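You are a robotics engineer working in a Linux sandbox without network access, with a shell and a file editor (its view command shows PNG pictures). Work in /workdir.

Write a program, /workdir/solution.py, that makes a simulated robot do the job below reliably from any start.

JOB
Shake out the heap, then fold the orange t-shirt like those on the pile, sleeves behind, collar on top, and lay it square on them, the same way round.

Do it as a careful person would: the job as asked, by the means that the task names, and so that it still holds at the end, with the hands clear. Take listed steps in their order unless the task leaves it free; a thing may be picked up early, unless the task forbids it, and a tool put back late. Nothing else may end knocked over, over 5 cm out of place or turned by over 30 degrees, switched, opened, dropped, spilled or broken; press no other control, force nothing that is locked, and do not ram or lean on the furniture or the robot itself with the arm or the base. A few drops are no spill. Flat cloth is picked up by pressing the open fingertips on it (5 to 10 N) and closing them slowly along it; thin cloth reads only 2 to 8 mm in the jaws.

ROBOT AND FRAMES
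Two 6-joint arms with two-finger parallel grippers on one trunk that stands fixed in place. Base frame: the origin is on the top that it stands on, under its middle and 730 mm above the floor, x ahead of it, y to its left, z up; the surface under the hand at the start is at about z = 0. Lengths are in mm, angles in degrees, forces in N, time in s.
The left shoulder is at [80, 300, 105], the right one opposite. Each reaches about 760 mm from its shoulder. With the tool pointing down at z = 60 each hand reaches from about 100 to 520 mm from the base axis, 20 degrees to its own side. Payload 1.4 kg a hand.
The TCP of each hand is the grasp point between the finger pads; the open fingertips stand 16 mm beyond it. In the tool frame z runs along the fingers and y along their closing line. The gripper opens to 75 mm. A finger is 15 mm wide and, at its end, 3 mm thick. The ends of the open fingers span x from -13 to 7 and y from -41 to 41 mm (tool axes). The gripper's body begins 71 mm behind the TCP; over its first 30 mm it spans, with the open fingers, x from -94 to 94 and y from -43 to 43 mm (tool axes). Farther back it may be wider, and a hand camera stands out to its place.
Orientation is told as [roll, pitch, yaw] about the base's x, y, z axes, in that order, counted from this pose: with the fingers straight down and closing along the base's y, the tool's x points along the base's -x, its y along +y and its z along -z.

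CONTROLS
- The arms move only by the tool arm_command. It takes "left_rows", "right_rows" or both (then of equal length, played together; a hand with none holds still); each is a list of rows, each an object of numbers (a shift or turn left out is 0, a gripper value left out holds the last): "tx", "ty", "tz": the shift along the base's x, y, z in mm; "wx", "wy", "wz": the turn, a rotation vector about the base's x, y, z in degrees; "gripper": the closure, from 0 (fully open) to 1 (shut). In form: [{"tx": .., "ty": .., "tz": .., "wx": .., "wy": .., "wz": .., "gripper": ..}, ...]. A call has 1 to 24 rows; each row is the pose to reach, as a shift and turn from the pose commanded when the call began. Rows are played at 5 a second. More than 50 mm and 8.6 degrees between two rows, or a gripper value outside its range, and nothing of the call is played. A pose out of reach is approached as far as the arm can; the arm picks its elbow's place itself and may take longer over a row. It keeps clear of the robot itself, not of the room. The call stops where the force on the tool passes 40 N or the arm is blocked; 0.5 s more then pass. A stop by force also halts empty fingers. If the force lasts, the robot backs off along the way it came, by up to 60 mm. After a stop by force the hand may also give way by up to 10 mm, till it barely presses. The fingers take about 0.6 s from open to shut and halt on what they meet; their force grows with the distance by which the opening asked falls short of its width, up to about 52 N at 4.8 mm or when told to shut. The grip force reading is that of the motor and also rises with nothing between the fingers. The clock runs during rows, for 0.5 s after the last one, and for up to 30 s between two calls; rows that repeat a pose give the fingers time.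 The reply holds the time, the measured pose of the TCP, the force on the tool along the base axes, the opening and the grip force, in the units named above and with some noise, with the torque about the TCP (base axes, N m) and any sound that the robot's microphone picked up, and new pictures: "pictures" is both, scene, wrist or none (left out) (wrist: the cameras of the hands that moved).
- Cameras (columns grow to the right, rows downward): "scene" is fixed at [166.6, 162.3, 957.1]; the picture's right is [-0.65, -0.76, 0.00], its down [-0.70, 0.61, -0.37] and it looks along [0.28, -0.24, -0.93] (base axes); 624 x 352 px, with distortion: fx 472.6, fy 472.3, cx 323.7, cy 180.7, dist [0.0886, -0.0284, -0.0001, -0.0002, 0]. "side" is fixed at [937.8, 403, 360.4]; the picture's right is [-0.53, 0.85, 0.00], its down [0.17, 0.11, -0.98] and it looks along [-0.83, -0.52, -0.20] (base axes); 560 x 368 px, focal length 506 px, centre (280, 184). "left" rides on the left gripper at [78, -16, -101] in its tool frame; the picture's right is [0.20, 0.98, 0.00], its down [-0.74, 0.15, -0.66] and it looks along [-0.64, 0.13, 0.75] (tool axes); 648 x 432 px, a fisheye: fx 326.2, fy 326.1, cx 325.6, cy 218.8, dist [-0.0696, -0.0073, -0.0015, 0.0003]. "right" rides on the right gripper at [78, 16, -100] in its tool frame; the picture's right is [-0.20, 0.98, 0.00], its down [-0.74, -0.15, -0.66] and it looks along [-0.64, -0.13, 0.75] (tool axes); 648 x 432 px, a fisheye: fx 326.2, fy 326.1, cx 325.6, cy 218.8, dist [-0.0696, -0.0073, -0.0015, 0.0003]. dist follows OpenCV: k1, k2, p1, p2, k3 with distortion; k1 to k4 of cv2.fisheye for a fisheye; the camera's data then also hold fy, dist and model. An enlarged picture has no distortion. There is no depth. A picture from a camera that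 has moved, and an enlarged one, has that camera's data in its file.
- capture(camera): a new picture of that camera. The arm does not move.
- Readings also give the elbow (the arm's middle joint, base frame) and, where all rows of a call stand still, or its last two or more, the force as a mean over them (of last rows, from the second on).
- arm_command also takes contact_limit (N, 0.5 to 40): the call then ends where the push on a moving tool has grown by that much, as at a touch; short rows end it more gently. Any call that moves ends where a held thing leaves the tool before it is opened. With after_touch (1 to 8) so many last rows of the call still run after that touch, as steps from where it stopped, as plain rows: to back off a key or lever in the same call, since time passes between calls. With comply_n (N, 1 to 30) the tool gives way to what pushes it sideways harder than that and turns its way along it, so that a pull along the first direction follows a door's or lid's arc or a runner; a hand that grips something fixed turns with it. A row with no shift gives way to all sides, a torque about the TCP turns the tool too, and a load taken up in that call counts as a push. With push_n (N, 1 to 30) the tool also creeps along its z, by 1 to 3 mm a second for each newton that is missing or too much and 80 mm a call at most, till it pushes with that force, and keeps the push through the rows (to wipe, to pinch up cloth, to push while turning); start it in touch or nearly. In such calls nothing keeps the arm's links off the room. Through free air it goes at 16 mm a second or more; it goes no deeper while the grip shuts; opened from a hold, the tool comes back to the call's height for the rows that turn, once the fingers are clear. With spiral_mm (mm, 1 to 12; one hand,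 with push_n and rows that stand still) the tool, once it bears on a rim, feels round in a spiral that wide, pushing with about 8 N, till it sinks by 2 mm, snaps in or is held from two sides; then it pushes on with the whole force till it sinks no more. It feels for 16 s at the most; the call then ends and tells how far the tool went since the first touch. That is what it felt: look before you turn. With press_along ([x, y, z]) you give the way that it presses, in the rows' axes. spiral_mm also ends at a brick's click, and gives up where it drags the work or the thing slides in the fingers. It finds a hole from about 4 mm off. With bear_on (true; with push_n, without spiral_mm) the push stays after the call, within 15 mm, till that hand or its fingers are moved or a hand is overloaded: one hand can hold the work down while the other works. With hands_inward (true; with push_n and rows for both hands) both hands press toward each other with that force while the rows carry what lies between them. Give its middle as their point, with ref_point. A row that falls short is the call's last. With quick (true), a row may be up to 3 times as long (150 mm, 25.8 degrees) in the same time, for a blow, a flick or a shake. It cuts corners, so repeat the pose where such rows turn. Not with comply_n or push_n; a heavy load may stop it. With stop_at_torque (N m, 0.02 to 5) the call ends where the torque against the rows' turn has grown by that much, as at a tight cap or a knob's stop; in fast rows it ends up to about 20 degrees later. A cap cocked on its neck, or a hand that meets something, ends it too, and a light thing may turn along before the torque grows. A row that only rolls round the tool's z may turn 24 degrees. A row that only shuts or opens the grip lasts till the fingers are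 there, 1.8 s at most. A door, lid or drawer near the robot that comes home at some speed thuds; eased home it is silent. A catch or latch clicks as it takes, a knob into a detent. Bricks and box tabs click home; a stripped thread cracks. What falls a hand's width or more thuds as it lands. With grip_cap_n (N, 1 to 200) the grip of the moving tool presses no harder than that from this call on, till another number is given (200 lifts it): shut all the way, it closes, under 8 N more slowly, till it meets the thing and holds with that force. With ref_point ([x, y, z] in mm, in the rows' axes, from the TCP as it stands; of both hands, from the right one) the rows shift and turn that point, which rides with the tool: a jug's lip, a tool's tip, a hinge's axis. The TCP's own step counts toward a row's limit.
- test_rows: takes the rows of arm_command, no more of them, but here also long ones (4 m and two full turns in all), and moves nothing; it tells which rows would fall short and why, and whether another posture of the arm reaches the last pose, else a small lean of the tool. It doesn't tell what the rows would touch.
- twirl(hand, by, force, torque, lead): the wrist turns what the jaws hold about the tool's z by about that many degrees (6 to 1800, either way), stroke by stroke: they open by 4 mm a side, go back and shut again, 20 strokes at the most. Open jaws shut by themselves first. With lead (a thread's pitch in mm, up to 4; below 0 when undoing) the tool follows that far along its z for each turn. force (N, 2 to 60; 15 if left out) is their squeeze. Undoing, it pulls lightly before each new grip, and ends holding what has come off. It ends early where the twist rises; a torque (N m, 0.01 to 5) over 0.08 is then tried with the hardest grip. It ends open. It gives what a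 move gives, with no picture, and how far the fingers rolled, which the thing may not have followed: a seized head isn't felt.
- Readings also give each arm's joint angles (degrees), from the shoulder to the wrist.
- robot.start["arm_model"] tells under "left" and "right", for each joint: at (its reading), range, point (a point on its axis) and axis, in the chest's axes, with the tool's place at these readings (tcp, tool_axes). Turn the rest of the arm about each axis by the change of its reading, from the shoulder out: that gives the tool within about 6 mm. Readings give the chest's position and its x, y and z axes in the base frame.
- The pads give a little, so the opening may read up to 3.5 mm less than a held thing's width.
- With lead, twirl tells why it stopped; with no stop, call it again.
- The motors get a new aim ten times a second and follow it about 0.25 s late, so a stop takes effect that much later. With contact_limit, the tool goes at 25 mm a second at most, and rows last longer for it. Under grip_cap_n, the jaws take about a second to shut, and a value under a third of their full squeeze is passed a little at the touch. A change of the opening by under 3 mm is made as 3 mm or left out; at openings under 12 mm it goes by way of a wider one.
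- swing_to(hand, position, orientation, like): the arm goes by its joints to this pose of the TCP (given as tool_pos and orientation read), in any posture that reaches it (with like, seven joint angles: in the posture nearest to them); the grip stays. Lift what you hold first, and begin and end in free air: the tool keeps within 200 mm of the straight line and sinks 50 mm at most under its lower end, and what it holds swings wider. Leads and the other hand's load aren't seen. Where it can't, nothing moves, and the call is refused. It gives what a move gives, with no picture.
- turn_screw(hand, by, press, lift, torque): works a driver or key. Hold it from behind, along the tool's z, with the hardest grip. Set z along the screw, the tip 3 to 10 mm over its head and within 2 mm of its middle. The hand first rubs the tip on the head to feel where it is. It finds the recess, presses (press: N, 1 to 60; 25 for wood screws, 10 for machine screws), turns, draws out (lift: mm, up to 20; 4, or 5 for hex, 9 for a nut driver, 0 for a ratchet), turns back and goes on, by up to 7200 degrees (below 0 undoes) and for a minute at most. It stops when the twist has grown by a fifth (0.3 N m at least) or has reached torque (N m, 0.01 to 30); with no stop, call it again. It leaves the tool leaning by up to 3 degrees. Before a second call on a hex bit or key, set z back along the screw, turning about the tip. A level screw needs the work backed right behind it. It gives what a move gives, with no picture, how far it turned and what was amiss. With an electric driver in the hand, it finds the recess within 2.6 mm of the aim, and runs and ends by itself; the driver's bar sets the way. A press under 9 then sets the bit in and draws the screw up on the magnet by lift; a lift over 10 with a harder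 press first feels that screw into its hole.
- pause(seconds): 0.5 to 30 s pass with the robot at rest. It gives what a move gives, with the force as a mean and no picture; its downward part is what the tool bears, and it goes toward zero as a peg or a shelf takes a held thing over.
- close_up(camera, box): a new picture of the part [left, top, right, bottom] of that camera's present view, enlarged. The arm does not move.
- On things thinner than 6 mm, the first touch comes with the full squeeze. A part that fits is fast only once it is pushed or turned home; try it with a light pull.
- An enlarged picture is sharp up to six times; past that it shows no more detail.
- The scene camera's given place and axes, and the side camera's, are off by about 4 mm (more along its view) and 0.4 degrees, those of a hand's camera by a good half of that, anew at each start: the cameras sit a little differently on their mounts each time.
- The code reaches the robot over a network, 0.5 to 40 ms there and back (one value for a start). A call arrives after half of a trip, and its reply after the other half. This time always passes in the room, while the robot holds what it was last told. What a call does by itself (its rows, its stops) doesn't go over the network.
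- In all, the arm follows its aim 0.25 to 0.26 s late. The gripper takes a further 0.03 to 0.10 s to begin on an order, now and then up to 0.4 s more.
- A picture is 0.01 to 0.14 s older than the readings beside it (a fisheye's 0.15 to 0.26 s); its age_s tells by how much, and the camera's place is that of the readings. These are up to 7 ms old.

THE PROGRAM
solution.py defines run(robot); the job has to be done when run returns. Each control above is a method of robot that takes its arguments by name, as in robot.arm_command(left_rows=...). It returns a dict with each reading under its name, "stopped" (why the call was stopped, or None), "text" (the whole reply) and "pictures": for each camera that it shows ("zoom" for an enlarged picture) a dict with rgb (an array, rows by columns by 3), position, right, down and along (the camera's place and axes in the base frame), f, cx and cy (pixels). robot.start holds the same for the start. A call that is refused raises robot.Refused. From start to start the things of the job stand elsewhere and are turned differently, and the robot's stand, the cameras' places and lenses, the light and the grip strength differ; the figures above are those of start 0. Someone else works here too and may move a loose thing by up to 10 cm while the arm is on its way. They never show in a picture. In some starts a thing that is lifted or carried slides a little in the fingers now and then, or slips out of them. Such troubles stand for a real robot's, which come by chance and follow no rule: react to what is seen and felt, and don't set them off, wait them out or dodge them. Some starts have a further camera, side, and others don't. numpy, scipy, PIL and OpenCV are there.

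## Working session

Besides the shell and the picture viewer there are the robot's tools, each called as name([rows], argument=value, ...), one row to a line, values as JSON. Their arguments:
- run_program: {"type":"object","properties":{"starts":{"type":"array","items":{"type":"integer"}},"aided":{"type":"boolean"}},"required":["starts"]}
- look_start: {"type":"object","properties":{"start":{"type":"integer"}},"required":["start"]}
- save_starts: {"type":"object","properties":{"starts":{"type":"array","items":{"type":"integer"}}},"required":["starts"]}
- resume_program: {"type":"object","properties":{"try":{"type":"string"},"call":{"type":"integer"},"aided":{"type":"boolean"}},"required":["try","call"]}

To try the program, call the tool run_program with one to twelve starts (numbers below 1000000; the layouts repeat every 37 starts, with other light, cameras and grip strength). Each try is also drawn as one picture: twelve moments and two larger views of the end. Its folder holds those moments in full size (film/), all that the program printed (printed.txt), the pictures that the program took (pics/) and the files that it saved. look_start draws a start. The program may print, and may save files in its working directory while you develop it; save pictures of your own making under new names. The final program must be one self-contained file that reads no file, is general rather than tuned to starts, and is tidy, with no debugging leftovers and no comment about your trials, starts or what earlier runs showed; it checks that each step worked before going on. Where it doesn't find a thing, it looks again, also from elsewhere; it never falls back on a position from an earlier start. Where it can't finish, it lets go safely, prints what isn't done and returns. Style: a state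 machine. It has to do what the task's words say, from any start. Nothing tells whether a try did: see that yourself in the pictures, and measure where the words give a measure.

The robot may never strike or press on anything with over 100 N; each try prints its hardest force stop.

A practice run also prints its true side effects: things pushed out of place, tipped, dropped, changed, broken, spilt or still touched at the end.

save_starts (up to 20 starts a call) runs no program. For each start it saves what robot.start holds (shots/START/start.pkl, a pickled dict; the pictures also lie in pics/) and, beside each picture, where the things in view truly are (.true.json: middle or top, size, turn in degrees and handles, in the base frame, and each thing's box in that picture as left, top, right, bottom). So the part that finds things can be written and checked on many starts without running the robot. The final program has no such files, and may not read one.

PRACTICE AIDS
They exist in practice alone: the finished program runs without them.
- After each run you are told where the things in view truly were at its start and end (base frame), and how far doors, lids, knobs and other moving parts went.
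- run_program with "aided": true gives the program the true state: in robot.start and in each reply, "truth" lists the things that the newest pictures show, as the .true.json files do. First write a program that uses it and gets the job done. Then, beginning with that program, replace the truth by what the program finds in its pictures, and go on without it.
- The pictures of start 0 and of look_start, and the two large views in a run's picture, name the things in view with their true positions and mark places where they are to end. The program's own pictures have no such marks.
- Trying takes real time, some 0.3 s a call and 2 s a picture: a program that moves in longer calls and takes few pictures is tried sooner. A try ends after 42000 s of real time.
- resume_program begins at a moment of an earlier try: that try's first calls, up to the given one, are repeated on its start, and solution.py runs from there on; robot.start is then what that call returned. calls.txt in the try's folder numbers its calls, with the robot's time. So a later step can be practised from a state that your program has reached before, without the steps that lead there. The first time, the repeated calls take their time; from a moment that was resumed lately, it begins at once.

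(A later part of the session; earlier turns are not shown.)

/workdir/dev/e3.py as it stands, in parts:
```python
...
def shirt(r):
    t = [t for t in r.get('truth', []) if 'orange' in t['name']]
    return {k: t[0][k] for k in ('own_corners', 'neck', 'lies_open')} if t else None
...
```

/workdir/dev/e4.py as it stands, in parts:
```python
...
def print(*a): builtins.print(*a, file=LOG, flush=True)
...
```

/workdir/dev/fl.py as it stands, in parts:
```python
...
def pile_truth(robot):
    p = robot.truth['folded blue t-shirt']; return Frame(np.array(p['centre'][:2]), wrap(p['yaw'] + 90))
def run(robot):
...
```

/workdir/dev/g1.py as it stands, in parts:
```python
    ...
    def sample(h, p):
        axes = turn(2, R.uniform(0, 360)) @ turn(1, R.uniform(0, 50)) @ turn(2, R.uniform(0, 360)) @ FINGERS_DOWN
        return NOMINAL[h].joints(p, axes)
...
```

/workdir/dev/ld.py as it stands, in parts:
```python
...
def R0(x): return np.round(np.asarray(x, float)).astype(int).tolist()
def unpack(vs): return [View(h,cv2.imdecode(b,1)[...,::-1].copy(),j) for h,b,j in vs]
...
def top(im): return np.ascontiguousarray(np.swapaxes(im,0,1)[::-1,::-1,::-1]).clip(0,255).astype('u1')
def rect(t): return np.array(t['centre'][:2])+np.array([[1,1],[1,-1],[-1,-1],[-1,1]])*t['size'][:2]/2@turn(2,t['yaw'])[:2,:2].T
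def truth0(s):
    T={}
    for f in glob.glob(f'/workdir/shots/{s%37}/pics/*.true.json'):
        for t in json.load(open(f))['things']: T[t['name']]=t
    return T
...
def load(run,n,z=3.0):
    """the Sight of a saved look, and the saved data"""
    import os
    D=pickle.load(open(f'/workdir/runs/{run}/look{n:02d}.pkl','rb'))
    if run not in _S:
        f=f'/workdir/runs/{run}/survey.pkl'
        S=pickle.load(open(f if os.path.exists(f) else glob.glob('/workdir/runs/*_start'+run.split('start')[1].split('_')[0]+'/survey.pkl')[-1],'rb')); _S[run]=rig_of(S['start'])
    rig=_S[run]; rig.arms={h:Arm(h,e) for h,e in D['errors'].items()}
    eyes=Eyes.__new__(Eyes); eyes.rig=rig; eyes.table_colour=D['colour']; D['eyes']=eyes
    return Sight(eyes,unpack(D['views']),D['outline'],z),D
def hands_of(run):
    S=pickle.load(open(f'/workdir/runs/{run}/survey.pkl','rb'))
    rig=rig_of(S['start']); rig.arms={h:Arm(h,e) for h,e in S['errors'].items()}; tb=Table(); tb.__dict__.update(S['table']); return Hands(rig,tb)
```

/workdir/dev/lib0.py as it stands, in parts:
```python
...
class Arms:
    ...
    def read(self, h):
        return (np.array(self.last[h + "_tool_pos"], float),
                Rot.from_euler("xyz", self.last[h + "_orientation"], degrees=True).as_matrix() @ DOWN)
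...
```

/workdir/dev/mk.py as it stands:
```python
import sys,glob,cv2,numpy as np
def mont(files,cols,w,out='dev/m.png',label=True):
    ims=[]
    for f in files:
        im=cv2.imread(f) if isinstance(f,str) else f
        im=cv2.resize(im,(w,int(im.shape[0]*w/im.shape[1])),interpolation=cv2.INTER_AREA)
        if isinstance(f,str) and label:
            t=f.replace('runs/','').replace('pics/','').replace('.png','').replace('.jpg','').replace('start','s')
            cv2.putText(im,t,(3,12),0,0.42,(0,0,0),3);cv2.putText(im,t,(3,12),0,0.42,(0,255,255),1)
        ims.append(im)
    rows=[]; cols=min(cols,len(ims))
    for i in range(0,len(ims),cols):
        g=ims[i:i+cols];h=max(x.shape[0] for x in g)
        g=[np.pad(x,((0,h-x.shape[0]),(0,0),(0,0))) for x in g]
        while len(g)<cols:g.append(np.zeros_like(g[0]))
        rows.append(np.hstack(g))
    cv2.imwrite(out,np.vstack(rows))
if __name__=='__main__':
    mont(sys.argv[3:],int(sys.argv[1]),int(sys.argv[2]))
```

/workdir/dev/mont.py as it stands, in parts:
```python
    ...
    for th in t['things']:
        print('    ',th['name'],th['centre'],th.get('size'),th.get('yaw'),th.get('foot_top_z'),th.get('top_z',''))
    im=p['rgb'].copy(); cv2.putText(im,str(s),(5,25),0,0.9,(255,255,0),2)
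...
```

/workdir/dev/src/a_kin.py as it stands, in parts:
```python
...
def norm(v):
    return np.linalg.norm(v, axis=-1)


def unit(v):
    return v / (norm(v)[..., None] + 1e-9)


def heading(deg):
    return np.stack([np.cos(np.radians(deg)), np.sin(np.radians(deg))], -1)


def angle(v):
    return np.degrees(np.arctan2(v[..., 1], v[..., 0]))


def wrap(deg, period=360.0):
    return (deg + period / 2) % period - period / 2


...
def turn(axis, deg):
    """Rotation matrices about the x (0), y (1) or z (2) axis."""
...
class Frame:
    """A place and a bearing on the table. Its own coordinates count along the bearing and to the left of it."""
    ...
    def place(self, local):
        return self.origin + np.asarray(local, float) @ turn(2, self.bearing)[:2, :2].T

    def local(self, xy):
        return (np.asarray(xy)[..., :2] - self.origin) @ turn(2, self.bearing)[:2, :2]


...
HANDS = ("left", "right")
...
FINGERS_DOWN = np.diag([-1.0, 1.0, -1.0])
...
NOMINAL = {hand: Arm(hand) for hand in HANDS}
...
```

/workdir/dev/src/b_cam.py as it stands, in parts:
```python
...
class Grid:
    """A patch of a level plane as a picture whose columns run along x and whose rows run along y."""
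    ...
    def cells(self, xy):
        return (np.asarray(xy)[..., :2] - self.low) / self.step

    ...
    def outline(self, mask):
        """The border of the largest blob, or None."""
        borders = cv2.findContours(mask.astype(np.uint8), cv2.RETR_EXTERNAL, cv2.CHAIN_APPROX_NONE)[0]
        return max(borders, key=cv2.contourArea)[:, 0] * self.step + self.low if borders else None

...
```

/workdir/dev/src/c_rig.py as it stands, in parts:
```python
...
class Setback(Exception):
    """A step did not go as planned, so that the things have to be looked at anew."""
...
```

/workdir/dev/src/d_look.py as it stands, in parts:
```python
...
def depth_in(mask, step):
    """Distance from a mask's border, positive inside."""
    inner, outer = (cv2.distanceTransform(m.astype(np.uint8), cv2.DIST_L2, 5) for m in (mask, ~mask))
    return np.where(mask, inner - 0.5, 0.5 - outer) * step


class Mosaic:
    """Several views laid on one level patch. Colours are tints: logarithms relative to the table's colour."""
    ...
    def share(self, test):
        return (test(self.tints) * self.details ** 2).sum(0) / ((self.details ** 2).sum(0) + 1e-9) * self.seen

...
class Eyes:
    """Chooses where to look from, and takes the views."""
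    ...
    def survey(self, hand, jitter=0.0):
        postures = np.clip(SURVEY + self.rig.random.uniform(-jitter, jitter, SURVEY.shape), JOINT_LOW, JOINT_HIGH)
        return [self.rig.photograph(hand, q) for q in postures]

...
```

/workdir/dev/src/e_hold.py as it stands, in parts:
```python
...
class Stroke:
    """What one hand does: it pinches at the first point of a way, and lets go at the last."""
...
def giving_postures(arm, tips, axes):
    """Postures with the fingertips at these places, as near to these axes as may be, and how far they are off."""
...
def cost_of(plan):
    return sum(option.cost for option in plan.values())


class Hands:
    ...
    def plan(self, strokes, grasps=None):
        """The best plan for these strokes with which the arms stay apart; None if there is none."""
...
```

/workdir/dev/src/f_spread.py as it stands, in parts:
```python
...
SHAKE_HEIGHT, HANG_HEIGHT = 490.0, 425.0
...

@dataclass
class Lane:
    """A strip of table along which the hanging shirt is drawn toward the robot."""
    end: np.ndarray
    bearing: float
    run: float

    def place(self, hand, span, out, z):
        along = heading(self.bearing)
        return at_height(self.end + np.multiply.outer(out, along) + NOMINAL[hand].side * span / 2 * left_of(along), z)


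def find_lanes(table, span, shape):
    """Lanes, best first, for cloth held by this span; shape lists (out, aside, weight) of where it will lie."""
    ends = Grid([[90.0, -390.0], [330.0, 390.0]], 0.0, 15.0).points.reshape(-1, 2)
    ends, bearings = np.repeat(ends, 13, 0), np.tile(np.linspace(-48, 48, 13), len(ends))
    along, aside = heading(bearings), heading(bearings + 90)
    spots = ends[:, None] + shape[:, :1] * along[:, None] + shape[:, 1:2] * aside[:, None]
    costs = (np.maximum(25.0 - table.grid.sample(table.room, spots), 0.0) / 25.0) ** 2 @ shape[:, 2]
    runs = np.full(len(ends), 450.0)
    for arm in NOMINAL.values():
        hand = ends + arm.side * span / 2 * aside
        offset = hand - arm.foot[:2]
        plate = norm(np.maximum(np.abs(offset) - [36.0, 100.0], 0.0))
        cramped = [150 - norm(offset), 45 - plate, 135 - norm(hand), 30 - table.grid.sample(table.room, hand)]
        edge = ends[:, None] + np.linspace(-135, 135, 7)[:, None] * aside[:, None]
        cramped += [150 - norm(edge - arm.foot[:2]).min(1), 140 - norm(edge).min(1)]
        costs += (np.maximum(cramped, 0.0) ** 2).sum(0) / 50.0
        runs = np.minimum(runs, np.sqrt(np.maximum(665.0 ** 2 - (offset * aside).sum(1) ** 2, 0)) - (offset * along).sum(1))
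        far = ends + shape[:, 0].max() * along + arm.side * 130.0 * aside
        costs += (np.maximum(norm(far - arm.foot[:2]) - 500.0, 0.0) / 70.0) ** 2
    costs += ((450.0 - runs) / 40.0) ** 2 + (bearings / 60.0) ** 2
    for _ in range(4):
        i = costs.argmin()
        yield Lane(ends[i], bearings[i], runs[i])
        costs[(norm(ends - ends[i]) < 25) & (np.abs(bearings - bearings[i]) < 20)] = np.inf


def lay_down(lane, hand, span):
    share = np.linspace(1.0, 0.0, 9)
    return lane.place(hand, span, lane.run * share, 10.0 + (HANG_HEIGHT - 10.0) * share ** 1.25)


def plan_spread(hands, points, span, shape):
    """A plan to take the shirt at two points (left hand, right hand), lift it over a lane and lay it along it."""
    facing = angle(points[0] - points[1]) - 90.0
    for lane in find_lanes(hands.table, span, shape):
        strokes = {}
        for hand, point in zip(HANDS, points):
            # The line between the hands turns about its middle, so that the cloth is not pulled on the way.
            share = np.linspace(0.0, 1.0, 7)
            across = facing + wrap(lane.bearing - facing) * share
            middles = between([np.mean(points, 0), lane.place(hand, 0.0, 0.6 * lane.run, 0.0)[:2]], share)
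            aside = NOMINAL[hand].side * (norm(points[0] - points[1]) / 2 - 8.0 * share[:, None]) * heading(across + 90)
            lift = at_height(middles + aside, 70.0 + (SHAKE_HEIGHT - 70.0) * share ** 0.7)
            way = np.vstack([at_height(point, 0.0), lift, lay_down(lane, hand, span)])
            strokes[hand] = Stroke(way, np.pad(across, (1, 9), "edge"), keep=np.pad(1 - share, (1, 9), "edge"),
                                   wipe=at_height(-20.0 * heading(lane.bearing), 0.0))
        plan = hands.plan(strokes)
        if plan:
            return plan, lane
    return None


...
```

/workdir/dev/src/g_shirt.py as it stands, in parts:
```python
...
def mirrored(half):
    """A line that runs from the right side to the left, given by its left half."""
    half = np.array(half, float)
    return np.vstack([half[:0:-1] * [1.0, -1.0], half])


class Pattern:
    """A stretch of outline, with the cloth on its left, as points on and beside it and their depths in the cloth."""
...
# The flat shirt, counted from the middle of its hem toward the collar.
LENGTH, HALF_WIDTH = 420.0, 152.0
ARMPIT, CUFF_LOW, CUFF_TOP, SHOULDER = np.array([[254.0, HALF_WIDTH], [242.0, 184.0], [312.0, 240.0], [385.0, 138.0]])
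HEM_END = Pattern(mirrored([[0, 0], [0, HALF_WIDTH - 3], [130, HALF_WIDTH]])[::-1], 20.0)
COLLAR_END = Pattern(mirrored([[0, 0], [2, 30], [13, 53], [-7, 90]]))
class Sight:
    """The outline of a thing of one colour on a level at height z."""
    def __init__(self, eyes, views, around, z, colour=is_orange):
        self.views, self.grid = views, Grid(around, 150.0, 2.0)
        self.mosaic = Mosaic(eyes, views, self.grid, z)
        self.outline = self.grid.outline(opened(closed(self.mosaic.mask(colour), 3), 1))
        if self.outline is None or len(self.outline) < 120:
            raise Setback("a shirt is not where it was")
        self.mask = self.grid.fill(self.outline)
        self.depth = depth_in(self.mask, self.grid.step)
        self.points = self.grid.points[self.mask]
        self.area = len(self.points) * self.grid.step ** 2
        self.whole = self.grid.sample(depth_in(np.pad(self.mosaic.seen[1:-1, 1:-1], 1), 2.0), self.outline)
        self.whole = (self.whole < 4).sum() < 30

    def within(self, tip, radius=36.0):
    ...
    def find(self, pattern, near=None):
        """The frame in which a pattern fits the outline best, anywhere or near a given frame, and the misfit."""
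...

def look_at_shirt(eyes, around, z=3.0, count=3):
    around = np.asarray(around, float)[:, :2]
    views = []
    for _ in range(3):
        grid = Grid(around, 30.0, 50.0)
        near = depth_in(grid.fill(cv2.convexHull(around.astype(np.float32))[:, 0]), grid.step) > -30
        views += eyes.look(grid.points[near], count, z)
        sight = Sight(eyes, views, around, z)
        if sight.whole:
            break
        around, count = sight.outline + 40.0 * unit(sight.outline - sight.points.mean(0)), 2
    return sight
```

```bash
cd /workdir; cat > dev/t.py <<'E'
exec(open('/workdir/dev/ld.py').read())
ims=[]
for r in sorted(glob.glob('runs/010_*')):
    run=r[5:]; S=pickle.load(open(r+'/survey.pkl','rb')); H=hands_of(run); eyes=Eyes.__new__(Eyes); eyes.rig=H.rig; eyes.table_colour=S['colour']
    T=truth0(int(run.split('start')[1])); b=T['folded blue t-shirt']
    g=Grid(np.array(b['centre'][:2]),170.,1.); m=Mosaic(eyes,unpack(S['views']),g,50.)
    im=(np.exp(m.tint)*[140,168,146]).clip(0,255).astype('u1'); cv2.polylines(im,[g.cells(rect(b)).astype('i4')],True,(255,255,0),1); im=top(im); cv2.putText(im,run,(3,15),0,.5,(0,0,0)); ims.append(im)
cv2.imwrite('dev/m.png',np.vstack([np.hstack(ims[i:i+4]) for i in (0,4,8)]))
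for s in range(37):
    T=truth0(s); print(s,[(k.split()[1],v['size'],v['foot_top_z']) for k,v in T.items() if 'folded' in k], [k for k in T if k.split()[-1] not in('t-shirt','board','basket')])
E
python3 dev/t.py | cut -c1-170 | awk 'NR<6 || !/189.0, 229.0, 21.0\], \[29.0, 50.0/'
```

```text
Traceback (most recent call last):
  File "/workdir/dev/t.py", line 5, in <module>
    T=truth0(int(run.split('start')[1])); b=T['folded blue t-shirt']
                                            ~^^^^^^^^^^^^^^^^^^^^^^^
KeyError: 'folded blue t-shirt'
```

View /workdir/dev/m.png

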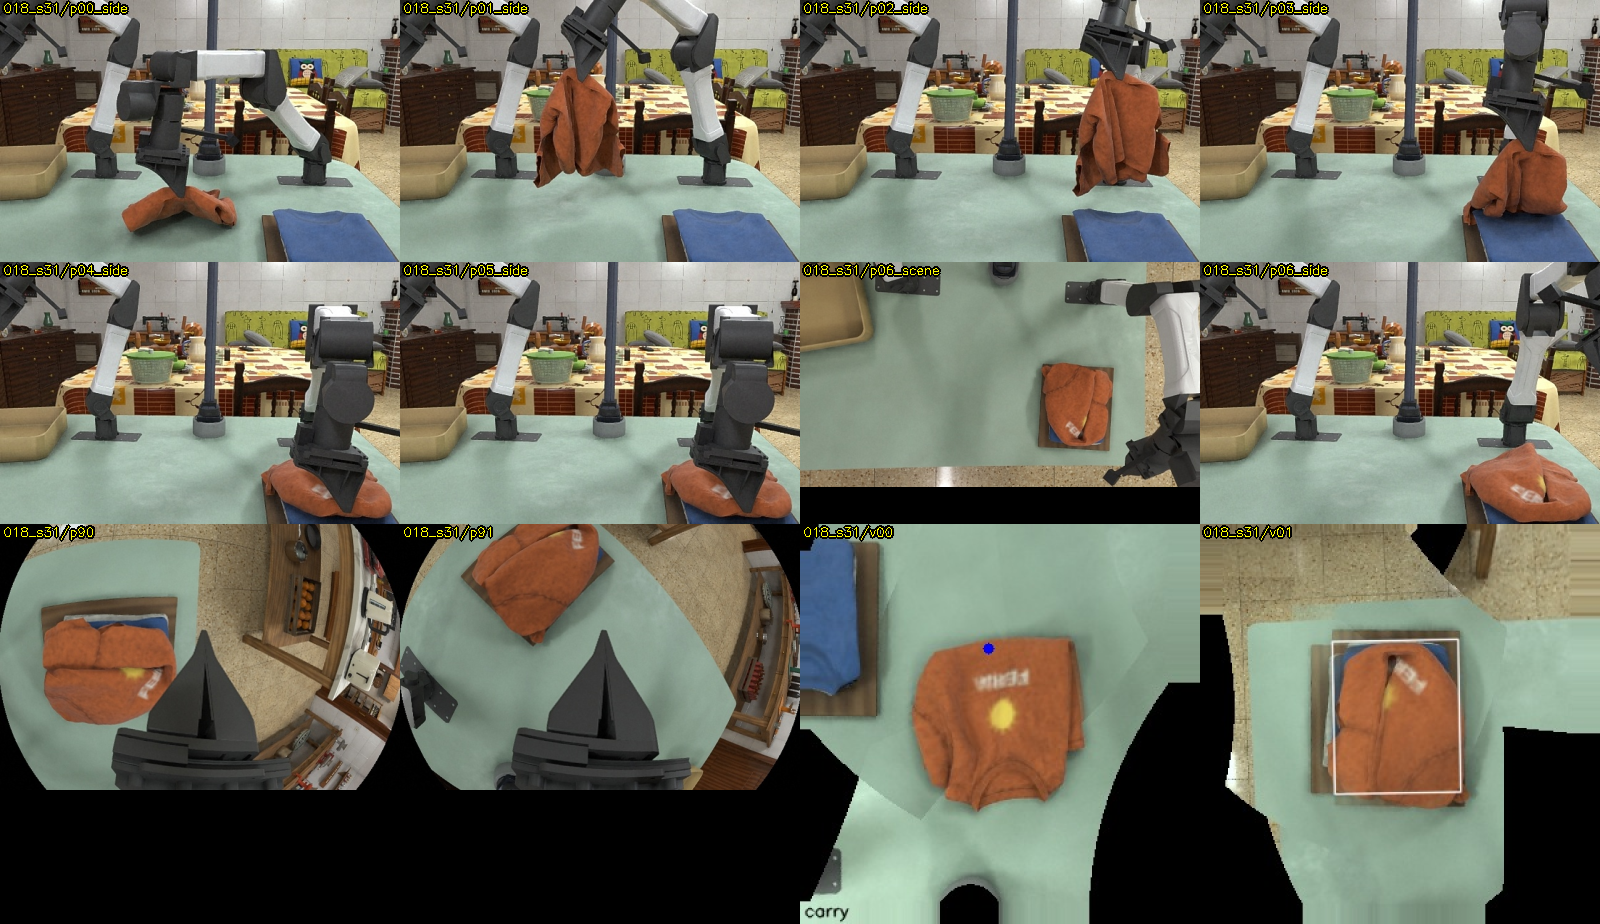

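```bash
cd /workdir; sed -i "s/T=truth0(int(run.split('start')\[1\]));/T=S['truth'];/" dev/t.py; python3 dev/t.py | cut -c1-170 | awk 'NR<3 || !/189.0, 229.0, 21.0\], \[29.0, 50.0/'
```

```text
0 [('blue', [189.0, 229.0, 21.0], [29.0, 50.0]), ('white', [189.0, 229.0, 21.0], [6.0, 30.0])] []
1 [('blue', [189.0, 229.0, 21.0], [29.0, 50.0]), ('white', [189.0, 229.0, 21.0], [6.0, 30.0])] []
4 [] []
25 [] []
30 [] []
32 [] []
```

View /workdir/dev/m.png

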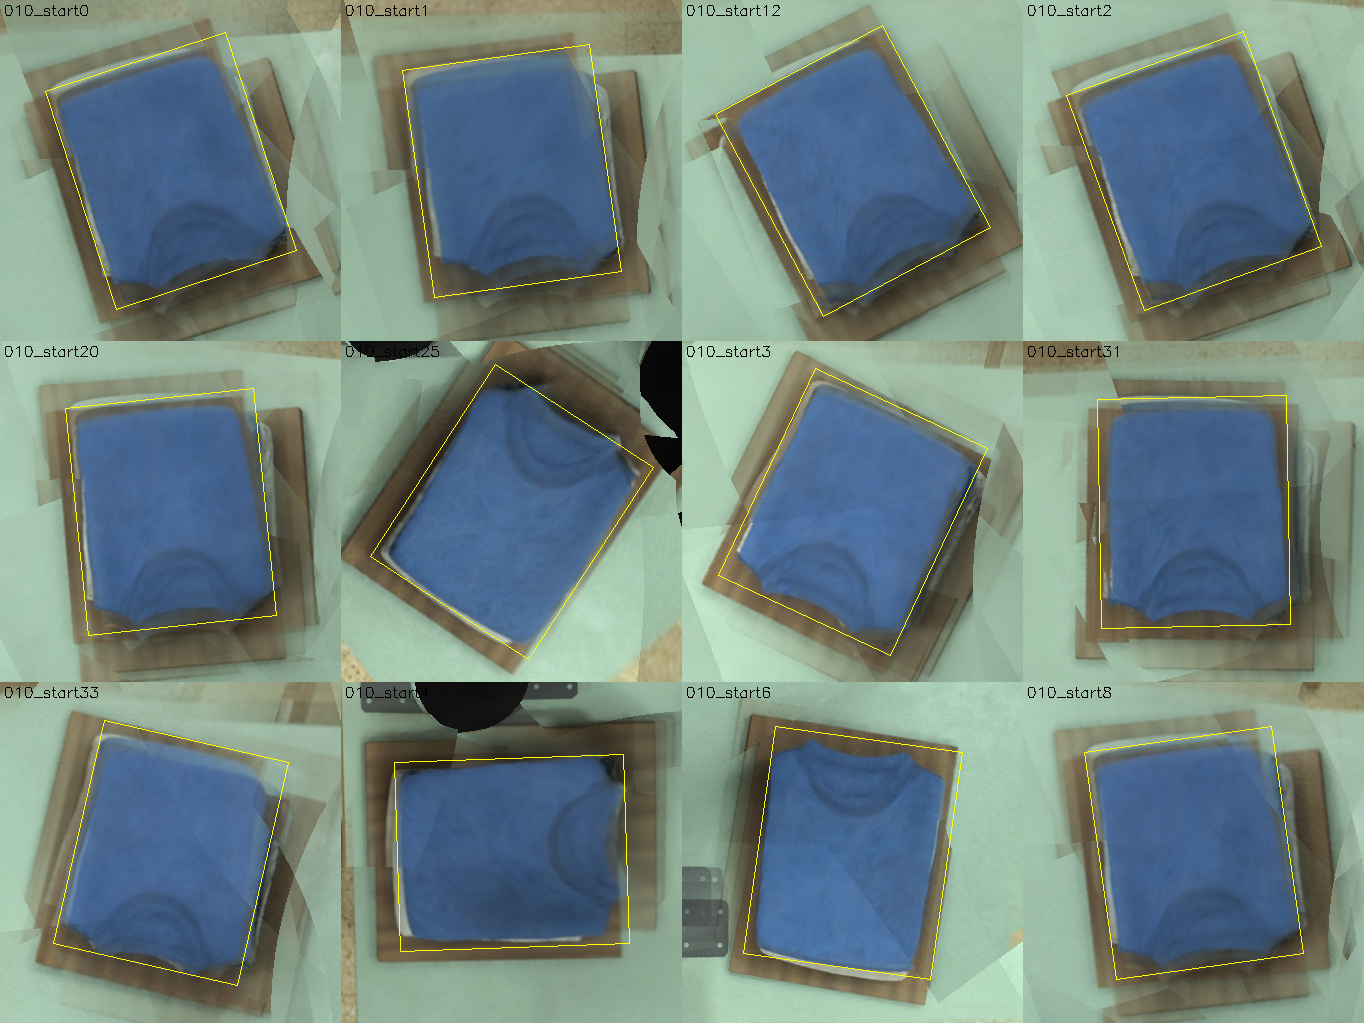

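```bash
cd /workdir; cat > dev/t.py <<'E'
exec(open('/workdir/dev/ld.py').read())
FOLDED = Pattern(mirrored([[108,0],[106,83],[-93,90],[-102,60],[-111,50],[-103,25],[-101,0]]))
ims=[]
for r in sorted(glob.glob('runs/010_*')):
    run=r[5:]; S=pickle.load(open(r+'/survey.pkl','rb')); H=hands_of(run); eyes=Eyes.__new__(Eyes); eyes.rig=H.rig; eyes.table_colour=S['colour']
    b=S['truth']['folded blue t-shirt']; tr=Frame(np.array(b['centre'][:2]),wrap(b['yaw']-90)); out=[]
    for z in (40.,45.,50.):
        s=Sight(eyes,unpack(S['views']),rect(b),z,is_blue); f,m=s.find(FOLDED); g,k=s.find(FOLDED,Frame(f.origin,f.bearing+180))
        out+=[R0(tr.local(f.origin)),round(wrap(f.bearing-tr.bearing),1),'%.1f/%.1f |'%(m,k)]
        if z==45.:
            P=Grid([[0,0]],140.,1.).points; ims.append(cv2.remap(s.mosaic.tint.astype('f4'),s.grid.cells(f.place(P)).astype('f4'),None,1))
    print(run,*out)
M=np.mean(ims,0); cv2.imwrite('dev/m.png',cv2.resize((np.exp(M)*[140,168,146]*1.4).clip(0,255).astype('u1')[...,::-1],None,fx=3,fy=3))
E
python3 dev/t.py
```

```text
010_start0 [-77, -1] 3.4 23.0/7.8 | [-76, -4] 3.4 23.0/8.6 | [-73, -2] 2.3 23.0/11.1 |
010_start1 [-73, -3] 0.8 23.1/12.2 | [-73, -6] 3.5 23.1/13.4 | [-5, 57] -91.8 22.4/16.9 |
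010_start12 [-76, -1] -0.3 22.9/6.2 | [-71, -5] 3.8 22.8/8.5 | [-69, -1] 0.7 22.9/11.2 |
010_start2 [-77, 1] -0.2 23.0/8.1 | [-76, -1] 0.3 22.9/9.2 | [-72, -7] 4.0 22.9/11.9 |
010_start20 [-81, -1] 1.8 23.2/11.8 | [-77, -2] -0.3 23.0/11.1 | [-76, -6] 1.3 23.2/12.7 |
010_start25 [-79, 5] 0.2 23.1/5.1 | [-76, 1] 1.2 23.1/5.2 | [-73, -3] 2.3 23.2/5.6 |
010_start3 [-78, -5] 3.6 23.2/7.6 | [-75, -1] -1.1 23.1/7.3 | [-75, -5] 1.0 23.2/10.3 |
010_start31 [-85, -1] -1.7 23.5/14.1 | [-85, -4] 1.1 23.5/13.7 | [-85, -4] 0.8 23.7/14.0 |
010_start33 [-82, 1] -2.4 23.4/11.1 | [-81, -4] 2.3 23.3/12.1 | [-5, 62] -89.8 23.1/16.4 |
010_start4 [-85, 2] 1.4 23.4/15.2 | [-83, 2] -1.2 23.3/14.1 | [-79, -1] -0.7 23.3/13.0 |
010_start6 [-83, -3] 0.7 23.3/14.3 | [-82, -6] 2.5 23.4/14.3 | [-81, -3] -2.2 23.4/13.1 |
010_start8 [-78, -1] 0.3 23.2/10.9 | [-76, -1] -0.2 23.1/10.5 | [75, 2] -177.3 23.2/12.9 |
```

View /workdir/dev/m.png

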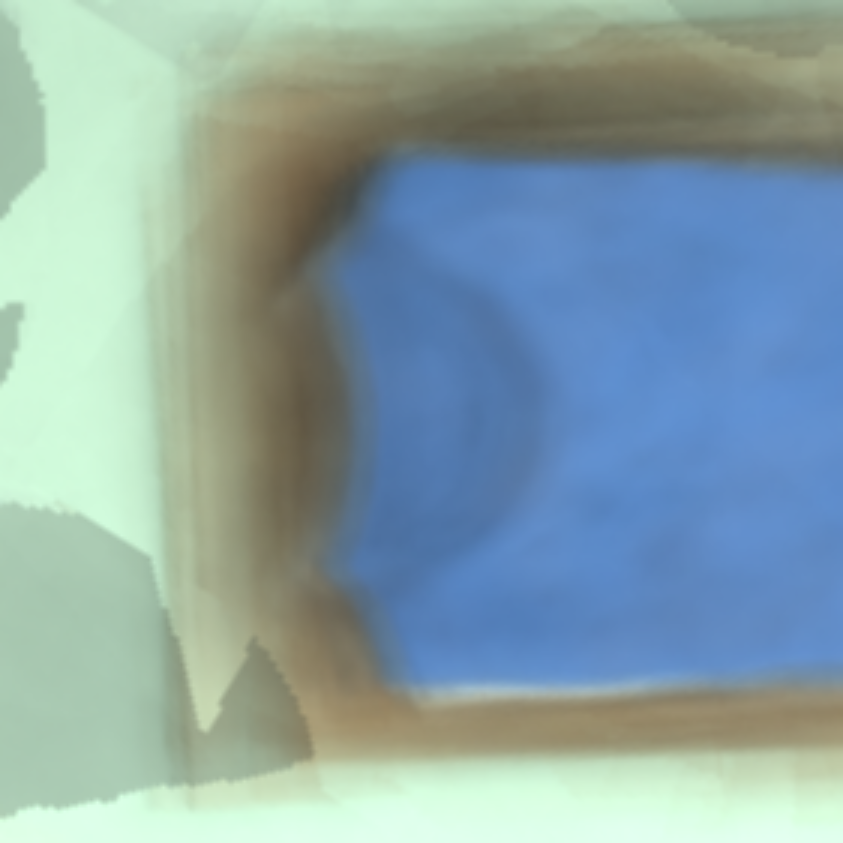

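```bash
cd /workdir; cat > dev/t.py <<'E'
exec(open('/workdir/dev/ld.py').read())
FOLDED = Pattern(mirrored([[108,0],[106,83],[-88,90],[-102,60],[-111,50],[-101,25],[-98,0]]))
ims=[]
Mosaic.mask=lambda s,t: s.share(t)>.5
for r in sorted(glob.glob('runs/010_*')):
    run=r[5:]; S=pickle.load(open(r+'/survey.pkl','rb')); H=hands_of(run); eyes=Eyes.__new__(Eyes); eyes.rig=H.rig; eyes.table_colour=S['colour']
    b=S['truth']['folded blue t-shirt']; tr=Frame(np.array(b['centre'][:2]),wrap(b['yaw']-90)); out=[]
    for z in (40.,45.,50.):
        s=Sight(eyes,unpack(S['views']),rect(b),z,is_blue); c,_,a=cv2.minAreaRect(s.outline.astype('f4'))
        (f,m),(g,k)=sorted([s.find(FOLDED,Frame(np.array(c),a+d)) for d in (0,90,180,270)],key=lambda x:x[1])[:2]
        out+=[R0(tr.local(f.origin)),round(wrap(f.bearing-tr.bearing),1),'%.1f/%.1f |'%(m,k)]
        if z==45.:
            P=Grid([[0,0]],140.,1.).points; ims.append(cv2.remap(s.mosaic.tint.astype('f4'),s.grid.cells(f.place(P)).astype('f4'),None,1))
    print(run,*out)
M=np.mean(ims,0); cv2.imwrite('dev/m.png',cv2.resize((np.exp(M)*[140,168,146]*1.4).clip(0,255).astype('u1')[...,::-1],None,fx=2,fy=2))
E
python3 dev/t.py
```

```text
010_start0 [-4, 1] 1.4 2.2/4.2 | [-4, 1] 1.9 2.8/4.4 | [-6, 1] 2.0 3.8/4.9 |
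010_start1 [-5, -2] 1.6 2.4/3.8 | [-7, -5] 2.2 3.5/4.5 | [-8, -6] 2.8 4.9/5.7 |
010_start12 [-3, -1] 1.2 2.0/3.8 | [-6, -1] 1.2 2.4/4.2 | [-7, -1] 2.6 3.4/4.6 |
010_start2 [-4, -1] 1.0 1.6/3.8 | [-5, 0] 1.3 2.1/4.1 | [-7, -2] 2.6 3.2/4.7 |
010_start20 [-3, -2] 0.7 2.2/3.8 | [-5, -3] 2.0 2.8/4.5 | [-6, -4] 4.0 3.9/5.4 |
010_start25 [1, 6] 3.3 3.7/4.8 | [-1, 4] 1.6 3.2/4.5 | [-2, 1] 0.5 3.4/4.5 |
010_start3 [0, -1] 0.7 1.9/3.8 | [-3, -2] 0.8 2.7/4.1 | [-5, -3] 1.0 3.9/4.9 |
010_start31 [-3, -3] 0.7 2.2/4.0 | [-5, -5] 1.7 3.0/4.5 | [-7, -7] 2.8 4.2/5.5 |
010_start33 [-5, -1] 2.0 2.2/4.2 | [-8, -3] 2.0 3.4/4.9 | [-11, -3] 2.4 4.7/5.7 |
010_start4 [0, 1] 1.3 1.8/3.6 | [0, -2] 0.2 2.2/3.8 | [0, -3] 1.2 3.0/4.4 |
010_start6 [2, 0] -0.1 2.4/4.0 | [2, -3] 0.5 2.4/4.5 | [2, -6] 1.2 3.3/5.1 |
010_start8 [-1, 0] 0.7 2.1/3.9 | [-3, -1] 1.1 2.9/4.7 | [-4, 0] 2.1 4.1/5.5 |
```

View /workdir/dev/m.png

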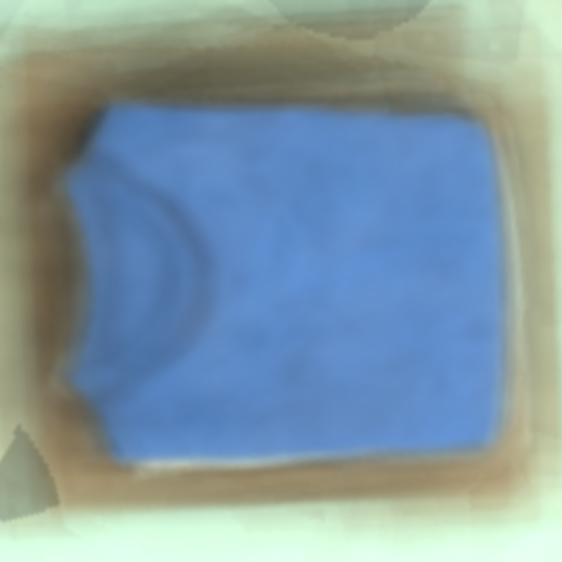

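```bash
cd /workdir; python3 - <<'E'
import re
p='dev/src/g_shirt.py'; s=open(p).read()
s=s.replace('''        self.whole = self.grid.sample(depth_in(np.pad(self.mosaic.seen[1:-1, 1:-1], 1), 2.0), self.outline)
        self.whole = (self.whole < 4).sum() < 30
''','''        in_view = depth_in(np.pad(self.mosaic.seen[1:-1, 1:-1], 1), self.grid.step)
        self.whole = (self.grid.sample(in_view, self.outline) < 4.0).sum() < 30
''')
s=s.replace('''def look_at_shirt(eyes, around, z=3.0, count=3):
    around = np.asarray(around, float)[:, :2]
    views = []
''','''def look_at_shirt(eyes, around, z=3.0, colour=is_orange):
    """Look at the place around these points, and further where the shirt goes on beyond what was seen."""
    around, views, count = np.asarray(around, float)[:, :2], [], 3
''').replace("sight = Sight(eyes, views, around, z)\n","sight = Sight(eyes, views, around, z, colour)\n")
s=s.replace('''LENGTH, HALF_WIDTH = 420.0, 152.0
ARMPIT, CUFF_LOW, CUFF_TOP, SHOULDER = np.array([[254.0, HALF_WIDTH], [242.0, 184.0], [312.0, 240.0], [385.0, 138.0]])
''','''LENGTH, HALF_WIDTH, HALF_STRIP, ARMPIT = 410.0, 152.0, 91.0, 225.0
''')
s+='''@dataclass
class Body:
    """The outstretched shirt: its frame leads from the middle of the hem to the middle of the collar."""
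    sight: Sight
    frame: Frame
    length: float
    collar_misfit: float

    def outermost(self, side, low, high):
        """The point of the outline farthest out on a side (1 left, -1 right) within a stretch, in the body's frame."""
        local = self.frame.local(self.sight.outline)
        return local[np.where((local[:, 0] > low) & (local[:, 0] < high), side * local[:, 1], -np.inf).argmax()]

    def edges(self, side):
        """How far the cloth reaches to a side, at places from the hem up to the shoulder."""
        return np.array([side * self.outermost(side, u - 4, u + 4)[1] for u in np.linspace(30, self.length - 45, 14)])

    def is_stretched(self):
        return self.collar_misfit < 6.0 and abs(self.length - LENGTH) < 28.0


def trace_body(sight, guess):
    """The body near a guessed frame, whether its sides are folded in or not."""
    collar, misfit = sight.find(COLLAR_END, Frame(guess.place([LENGTH, 0.0]), guess.bearing))
    frame = guess
    for _ in range(2):
        u, v = frame.local(sight.points).T
        hem = np.percentile(u[np.abs(v - np.median(v)) < 60.0], 1) - 4.0
        band = v[(u > hem + 20.0) & (u < hem + 50.0)]
        edges = np.array([np.percentile(band, 99) + 2.0, 2.0 - np.percentile(band, 1)])
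        excess = edges - np.where(edges > (HALF_WIDTH + HALF_STRIP) / 2, HALF_WIDTH, HALF_STRIP)
        origin = frame.place([hem, (excess[0] - excess[1]) / 2])
        frame = Frame(origin, angle(collar.origin - origin))
    return Body(sight, frame, norm(collar.origin - frame.origin), misfit)


# ---------------------------------------------------------------- the pile

# A folded shirt, counted from its middle; the frame leads from the collar to the fold.
PILE_TOP, PILE_RIM = 50.0, 39.0
FOLDED_HALF = np.array([114.0, 94.0])
FOLDED = Pattern(mirrored([[107, 0], [105, 83], [-89, 90], [-103, 60], [-112, 50], [-102, 25], [-99, 0]]))
NECK_OPENING = Grid([[-85.0, -30.0], [-40.0, 30.0]], 0.0, 5.0).points
CORNERS = np.array([[1.0, 1.0], [1.0, -1.0], [-1.0, -1.0], [-1.0, 1.0]])


def find_pile(eyes, around):
    """The frame of the pile's top shirt. Its collar shows in the outline, and by being darker than the chest."""
    sight = look_at_shirt(eyes, around, PILE_RIM, is_blue)
    middle, _, bearing = cv2.minAreaRect(sight.outline.astype(np.float32))

    def doubt(fit):
        neck, chest = (sight.grid.sample(sight.mosaic.tint, fit[0].place(k * NECK_OPENING)).mean() for k in (1, -1))
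        return fit[1] + 5.0 * (neck - chest)

    pile, misfit = min((sight.find(FOLDED, Frame(np.array(middle), bearing + a)) for a in (0, 90, 180, 270)), key=doubt)
    if misfit > 7.0:
        raise Setback("the pile is not in plain sight")
    return pile


'''
open(p,'w').write(s)

p='dev/src/f_spread.py'; s=open(p).read()
s=s.replace('''def find_lanes(table, span, shape):
    """Lanes, best first, for cloth held by this span; shape lists (out, aside, weight) of where it will lie."""
    ends = Grid([[90.0, -390.0], [330.0, 390.0]], 0.0, 15.0).points.reshape(-1, 2)
    ends, bearings = np.repeat(ends, 13, 0), np.tile(np.linspace(-48, 48, 13), len(ends))
''','''def squarely(xy):
    """The bearing in which both arms together face a place."""
    return angle(sum(unit(xy - arm.foot[:2]) for arm in NOMINAL.values()))


def find_lanes(table, span, shape, askew=False):
    """Lanes, best first, for cloth held by this span; shape lists (out, aside, weight) of where it will lie.

    A lane that is askew ends so that the hands can then change places.
    """
    ends, choices = Grid([[90.0, -390.0], [390.0, 390.0]], 0.0, 15.0).points.reshape(-1, 2), np.arange(-96.0, 97.0, 8.0)
    ends, bearings = np.repeat(ends, len(choices), 0), np.tile(choices, len(ends))
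''')
s=s.replace('''        costs += (np.maximum(norm(far - arm.foot[:2]) - 500.0, 0.0) / 70.0) ** 2
    costs += ((450.0 - runs) / 40.0) ** 2 + (bearings / 60.0) ** 2
''','''        costs += 0.0 if askew else (np.maximum(norm(far - arm.foot[:2]) - 500.0, 0.0) / 70.0) ** 2
    costs += ((450.0 - runs) / 40.0) ** 2
    costs += ((np.abs(wrap(bearings - squarely(ends))) - 85.0) / 6.0) ** 2 if askew else (bearings / 45.0) ** 4
''')
s=s.replace("def plan_spread(hands, points, span, shape):","def plan_spread(hands, points, span, shape, askew=False):").replace("for lane in find_lanes(hands.table, span, shape):","for lane in find_lanes(hands.table, span, shape, askew):")
s=s.replace('''    facing = angle(points[0] - points[1]) - 90.0
''','''    ahead = squarely(np.mean(points, 0))
    facing = ahead + wrap(angle(points[0] - points[1]) - 90.0 - ahead)
''').replace("across = facing + wrap(lane.bearing - facing) * share","across = facing + (lane.bearing - facing) * share")
open(p,'w').write(s)
E
cat > dev/t.py <<'E'
exec(open('/workdir/dev/ld.py').read())
def shape_of(sleeve):
    return np.array([[u, v, 1.5] for u in (0, 100, 200, 300, 385) for v in (-150, 0, 150)] + [[sleeve + d, v, 0.25] for d in (-30, 30) for v in (-225, 225)], float)
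SH=shape_of(290); AS=SH.copy(); AS[:,2]=np.where(AS[:,0]<150,1.5,0.1)
for r in sorted(glob.glob('runs/010_*')):
    run=r[5:]; H=hands_of(run); t0=time.time()
    l=next(find_lanes(H.table,275.,SH)); P=np.array([l.place(h,275.,0,0)[:2] for h in HANDS])
    a=plan_spread(H,P,275.,AS,True); k=a[1] if a else next(find_lanes(H.table,275.,AS,True)); P=np.array([k.place(h,275.,0,0)[:2] for h in HANDS])[::-1]
    b=plan_spread(H,P,275.,SH)
    print(run,R0(l.end),l.bearing,round(l.run),'| askew',R0(k.end),k.bearing,round(k.run),a and round(cost_of(a[0]),1),'| swap',b and round(cost_of(b[0]),1),'%.1f'%(time.time()-t0))
E
python3 dev/t.py
```

```text
010_start0 [195, -240] 16.0 450 | askew [240, -240] 56.0 450 9.4 | swap None 0.8
010_start1 [195, -240] 16.0 450 | askew [240, -240] 56.0 450 19.1 | swap None 0.9
010_start12 [180, -195] 16.0 450 | askew [225, -210] 64.0 450 26.0 | swap None 1.1
010_start2 [195, -240] 16.0 450 | askew [240, -240] 56.0 450 10.9 | swap None 0.7
010_start20 [135, -30] -24.0 449 | askew [255, -225] 64.0 450 20.7 | swap None 1.4
010_start25 [225, 285] -32.0 450 | askew [300, 330] -48.0 436 10.2 | swap None 1.4
010_start3 [210, -270] 24.0 450 | askew [300, -330] 48.0 436 5.4 | swap None 0.8
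010_start31 [180, -180] 16.0 450 | askew [255, -210] 64.0 440 8.7 | swap None 1.1
010_start33 [225, -300] 24.0 450 | askew [300, -390] 40.0 433 11.1 | swap None 1.6
010_start4 [195, 225] -40.0 450 | askew [180, -180] 72.0 450 None | swap 7.3 2.9
010_start6 [195, -240] 24.0 450 | askew [300, -330] 48.0 436 5.9 | swap None 0.6
010_start8 [195, -210] 8.0 450 | askew [210, -225] 56.0 450 28.2 | swap None 1.7
```

```bash
cd /workdir; cat > dev/t.py <<'E'
exec(open('/workdir/dev/ld.py').read())
def shape_of(sleeve):
    return np.array([[u, v, 1.5] for u in (0, 100, 200, 300, 385) for v in (-150, 0, 150)] + [[sleeve + d, v, 0.25] for d in (-30, 30) for v in (-225, 225)], float)
SH=shape_of(290); H=hands_of('010_start31')
for m in ([240,-240],[320,-240],[400,-240],[240,-120],[320,-120],[400,-120],[480,-120],[280,-40],[360,-40]):
    m=np.array(m,float); out=[]
    for d in (-120,-105,-90,-75,-60,60,75,90,105,120):
        P=m+np.outer([1,-1],135*heading(squarely(m)+d+90)); a=plan_spread(H,P,275.,SH)
        b=H.plan({h:Stroke(np.array([[*p,0],[*p,30]]),0.) for h,p in zip(HANDS,P)})
        out.append('%d:%s/%s'%(d,'%.0f'%cost_of(a[0]) if a else '-','%.0f'%cost_of(b) if b else '-'))
    print(m,round(squarely(m)),*out)
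E
python3 dev/t.py
```

```text
[ 240. -240.] -27 -120:-/- -105:-/- -90:-/- -75:-/- -60:-/- 60:3/0 75:3/0 90:5/1 105:13/3 120:-/-
[ 320. -240.] -26 -120:-/- -105:-/- -90:-/- -75:-/- -60:-/- 60:3/0 75:3/0 90:5/1 105:14/2 120:-/6
[ 400. -240.] -24 -120:-/- -105:-/- -90:-/- -75:-/- -60:-/- 60:3/0 75:3/0 90:5/1 105:9/2 120:16/5
[ 240. -120.] -11 -120:-/3 -105:18/3 -90:4/3 -75:4/2 -60:4/4 60:3/0 75:6/0 90:4/0 105:4/1 120:6/2
[ 320. -120.] -12 -120:-/6 -105:-/3 -90:-/2 -75:14/2 -60:4/1 60:3/0 75:3/0 90:3/0 105:4/1 120:13/2
[ 400. -120.] -12 -120:-/- -105:-/- -90:-/5 -75:-/4 -60:16/3 60:3/0 75:3/0 90:3/0 105:6/1 120:14/3
[ 480. -120.] -11 -120:-/- -105:-/- -90:-/- -75:-/- -60:-/- 60:4/1 75:4/1 90:5/2 105:8/4 120:18/6
[280. -40.] -4 -120:17/3 -105:13/1 -90:6/1 -75:4/0 -60:3/0 60:3/0 75:3/0 90:4/0 105:4/1 120:7/2
[360. -40.] -4 -120:-/4 -105:-/2 -90:16/2 -75:4/1 -60:4/0 60:3/0 75:3/0 90:3/0 105:6/1 120:-/3
```

```bash
cd /workdir; python3 - <<'E'
p='dev/src/f_spread.py'; s=open(p).read()
a=s.index('def find_lanes'); b=s.index('def lay_down')
s=s[:a]+'''@dataclass
class Lay:
    """A kind of laying down. Its shape lists where the cloth will lie: how far out, how far aside, and a weight."""
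    shape: np.ndarray
    run: float = 450.0
    crosswise: bool = False     # the hands end one behind the other, so that they can change places


def footprint(lengths, half_width, weight):
    return [[out, aside, weight] for out in lengths for aside in (-half_width, 0.0, half_width)]


LOOSELY = Lay(np.array(footprint((0, 120, 250), 150.0, 1.0) + footprint([340], 60.0, 0.3)))
FLAT = Lay(np.array(footprint((0, 100, 200, 300, 385), 150.0, 1.5) + footprint((260, 320), 225.0, 0.4)))
CROSSWISE = Lay(np.array(footprint((0, 100, 200), 150.0, 1.0) + footprint([280], 180.0, 0.2)), 260.0, True)


def find_lanes(table, span, lay):
    """Lanes, best first, for cloth held by this span."""
    ends = Grid([[90.0, -390.0], [330.0, 390.0]], 0.0, 15.0).points.reshape(-1, 2)
    choices = np.r_[-102.0:-77.0:6.0, 78.0:103.0:6.0] if lay.crosswise else np.linspace(-48.0, 48.0, 13)
    ends, bearings = np.repeat(ends, len(choices), 0), np.tile(choices, len(ends))
    along, aside = heading(bearings), heading(bearings + 90)
    spots = ends[:, None] + lay.shape[:, :1] * along[:, None] + lay.shape[:, 1:2] * aside[:, None]
    costs = (np.maximum(25.0 - table.grid.sample(table.room, spots), 0.0) / 25.0) ** 2 @ lay.shape[:, 2]
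    runs = np.full(len(ends), lay.run)
    for arm in NOMINAL.values():
        hand = ends + arm.side * span / 2 * aside
        offset = hand - arm.foot[:2]
        plate = norm(np.maximum(np.abs(offset) - [36.0, 100.0], 0.0))
        cramped = [150 - norm(offset), 45 - plate, 135 - norm(hand), 30 - table.grid.sample(table.room, hand)]
        edge = ends[:, None] + np.linspace(-135, 135, 7)[:, None] * aside[:, None]
        cramped += [150 - norm(edge - arm.foot[:2]).min(1), 140 - norm(edge).min(1)]
        costs += (np.maximum(cramped, 0.0) ** 2).sum(0) / 50.0
        reach = np.sqrt(np.maximum(665.0 ** 2 - (offset * aside).sum(1) ** 2, 0))
        runs = np.minimum(runs, reach - (offset * along).sum(1))
        next_hold = 2 * ends - hand if lay.crosswise else ends + lay.shape[:, 0].max() * along + arm.side * 130.0 * aside
        costs += (np.maximum(norm(next_hold - arm.foot[:2]) - 500.0, 0.0) / 70.0) ** 2
    costs += ((lay.run - runs) / 40.0) ** 2 + (ends[:, 1] / 70.0 if lay.crosswise else bearings / 60.0) ** 2
    for _ in range(4):
        i = costs.argmin()
        yield Lane(ends[i], bearings[i], runs[i])
        costs[(norm(ends - ends[i]) < 25) & (np.abs(bearings - bearings[i]) < 20)] = np.inf


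'''+s[b:]
s=s.replace("def plan_spread(hands, points, span, shape, askew=False):","def plan_spread(hands, points, span, lay):").replace("span, shape, askew):","span, lay):")
s=s.replace('''    ahead = squarely(np.mean(points, 0))
    facing = ahead + wrap(angle(points[0] - points[1]) - 90.0 - ahead)
''','''    facing = wrap(angle(points[0] - points[1]) - 90.0)
''')
a=s.index('def squarely'); b=s.index('@dataclass\nclass Lay:'); s=s[:a]+s[b:]
s=s.replace('''    share = np.linspace(1.0, 0.0, 9)
    return lane.place(hand, span, lane.run * share, 10.0 + (HANG_HEIGHT - 10.0) * share ** 1.25)''','''    """The hand's way down the lane. A short lane begins steeply, so that at least the held end is drawn flat."""
    share = np.linspace(1.0, 0.0, 9)
    return lane.place(hand, span, lane.run * share, 10.0 + (HANG_HEIGHT - 10.0) * share ** (560.0 / max(lane.run, 200.0)))''')
open(p,'w').write(s)
E
cat > dev/t.py <<'E'
exec(open('/workdir/dev/ld.py').read())
for r in sorted(glob.glob('runs/010_*')):
    run=r[5:]; H=hands_of(run); t0=time.time()
    l=next(find_lanes(H.table,275.,FLAT)); P=np.array([l.place(h,275.,0,0)[:2] for h in HANDS])
    a=plan_spread(H,P,275.,CROSSWISE); k=a[1] if a else next(find_lanes(H.table,275.,CROSSWISE)); P=np.array([k.place(h,275.,0,0)[:2] for h in HANDS])[::-1]
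    b=plan_spread(H,P,275.,FLAT)
    print(run,R0(l.end),l.bearing,round(l.run),'| askew',R0(k.end),k.bearing,round(k.run),a and round(cost_of(a[0]),1),'| swap',b and round(cost_of(b[0]),1),'%.1f'%(time.time()-t0))
E
python3 dev/t.py
```

```text
010_start0 [195, -240] 16.0 450 | askew [285, 0] -84.0 256 None | swap 2.9 2.4
010_start1 [195, -240] 16.0 450 | askew [285, 0] -84.0 256 None | swap 3.0 2.4
010_start12 [195, -165] 8.0 450 | askew [270, 0] -78.0 260 None | swap 4.0 2.6
010_start2 [195, -240] 16.0 450 | askew [285, 0] -84.0 256 None | swap 2.7 2.2
010_start20 [135, -30] -24.0 449 | askew [270, 0] -78.0 260 None | swap 3.3 2.4
010_start25 [195, 240] -32.0 450 | askew [270, 0] 78.0 260 None | swap 6.4 1.9
010_start3 [210, -270] 24.0 450 | askew [270, 0] -78.0 260 None | swap 5.3 2.4
010_start31 [180, -180] 16.0 450 | askew [270, 0] -78.0 260 None | swap 4.2 2.0
010_start33 [225, -300] 24.0 450 | askew [285, 0] -84.0 256 None | swap 6.3 2.5
010_start4 [195, 225] -40.0 450 | askew [270, 0] 78.0 260 None | swap 20.0 2.1
010_start6 [195, -240] 24.0 450 | askew [270, 0] -78.0 260 None | swap 2.8 2.3
010_start8 [195, -210] 8.0 450 | askew [285, 0] -90.0 258 None | swap 4.2 2.6
```

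```bash
cd /workdir; cat > dev/t.py <<'E'
exec(open('/workdir/dev/ld.py').read())
arm=NOMINAL['right']
for yaw in (0,90,-90):
  print('yaw',yaw)
  for z in (490,425,350,250,150,50):
    tips=np.array([[60+r,-300,z] for r in range(100,740,40)],float); ax=np.array([turn(2,yaw)@FINGERS_DOWN]*len(tips)); q,off=giving_postures(arm,tips,ax)
    print(z,*['%4s'%('-' if np.isnan(a) else int(o)) for a,o in zip(q[:,0],off)])
print(list(range(100,740,40)))
E
python3 dev/t.py
```

```text
yaw 0
490    -    -   76   76   72   72   72   76   80   80   84   88   96  100  228    -
425    -    -   64   64   60   60   60   60   64   68   72   76   84   88   96  108
350    -   56   52   48   48   44   44   44   48   52   60   64   68   76   84   92
250    -   40   32   28   24   24   24   28   32   36   40   48   52   60   68   76
150    -   38    4    0    4    4    8    8   12   20   24   32   40   48   56   64
50  110   24    0    0    0    0    0    0    0    4   12   24   32   40   48   56
yaw 90
490    -    -  230   72   68   64   64   68   68   72   76   80   88   92  104    -
425    -    -  188   60   56   56   52   52   56   60   64   68   72   80   88  100
350    -    -   90   48   44   40   40   40   40   44   48   56   60   68   76   84
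250    -  160   36   28   24   24   24   24   24   28   32   40   44   52   60   68
150    -   16    8    4    0    4    4    8    8   12   16   24   32   40   48   56
50   54    4    0    0    0    0    0    0    0    0    4   12   20   28   40   48
yaw -90
490    -    -  230   72   68   64   64   68   68   72   76   80   88   92  104    -
425    -    -  188   60   56   56   52   52   56   60   64   68   72   80   88  100
350    -    -   90   48   44   40   40   40   40   44   48   56   60   68   76   84
250    -  160   36   28   24   24   24   24   24   28   32   40   44   52   60   68
150    -   16    8    4    0    4    4    8    8   12   16   24   32   40   48   56
50   54    4    0    0    0    0    0    0    0    0    4   12   20   28   40   48
[100, 140, 180, 220, 260, 300, 340, 380, 420, 460, 500, 540, 580, 620, 660, 700]
```

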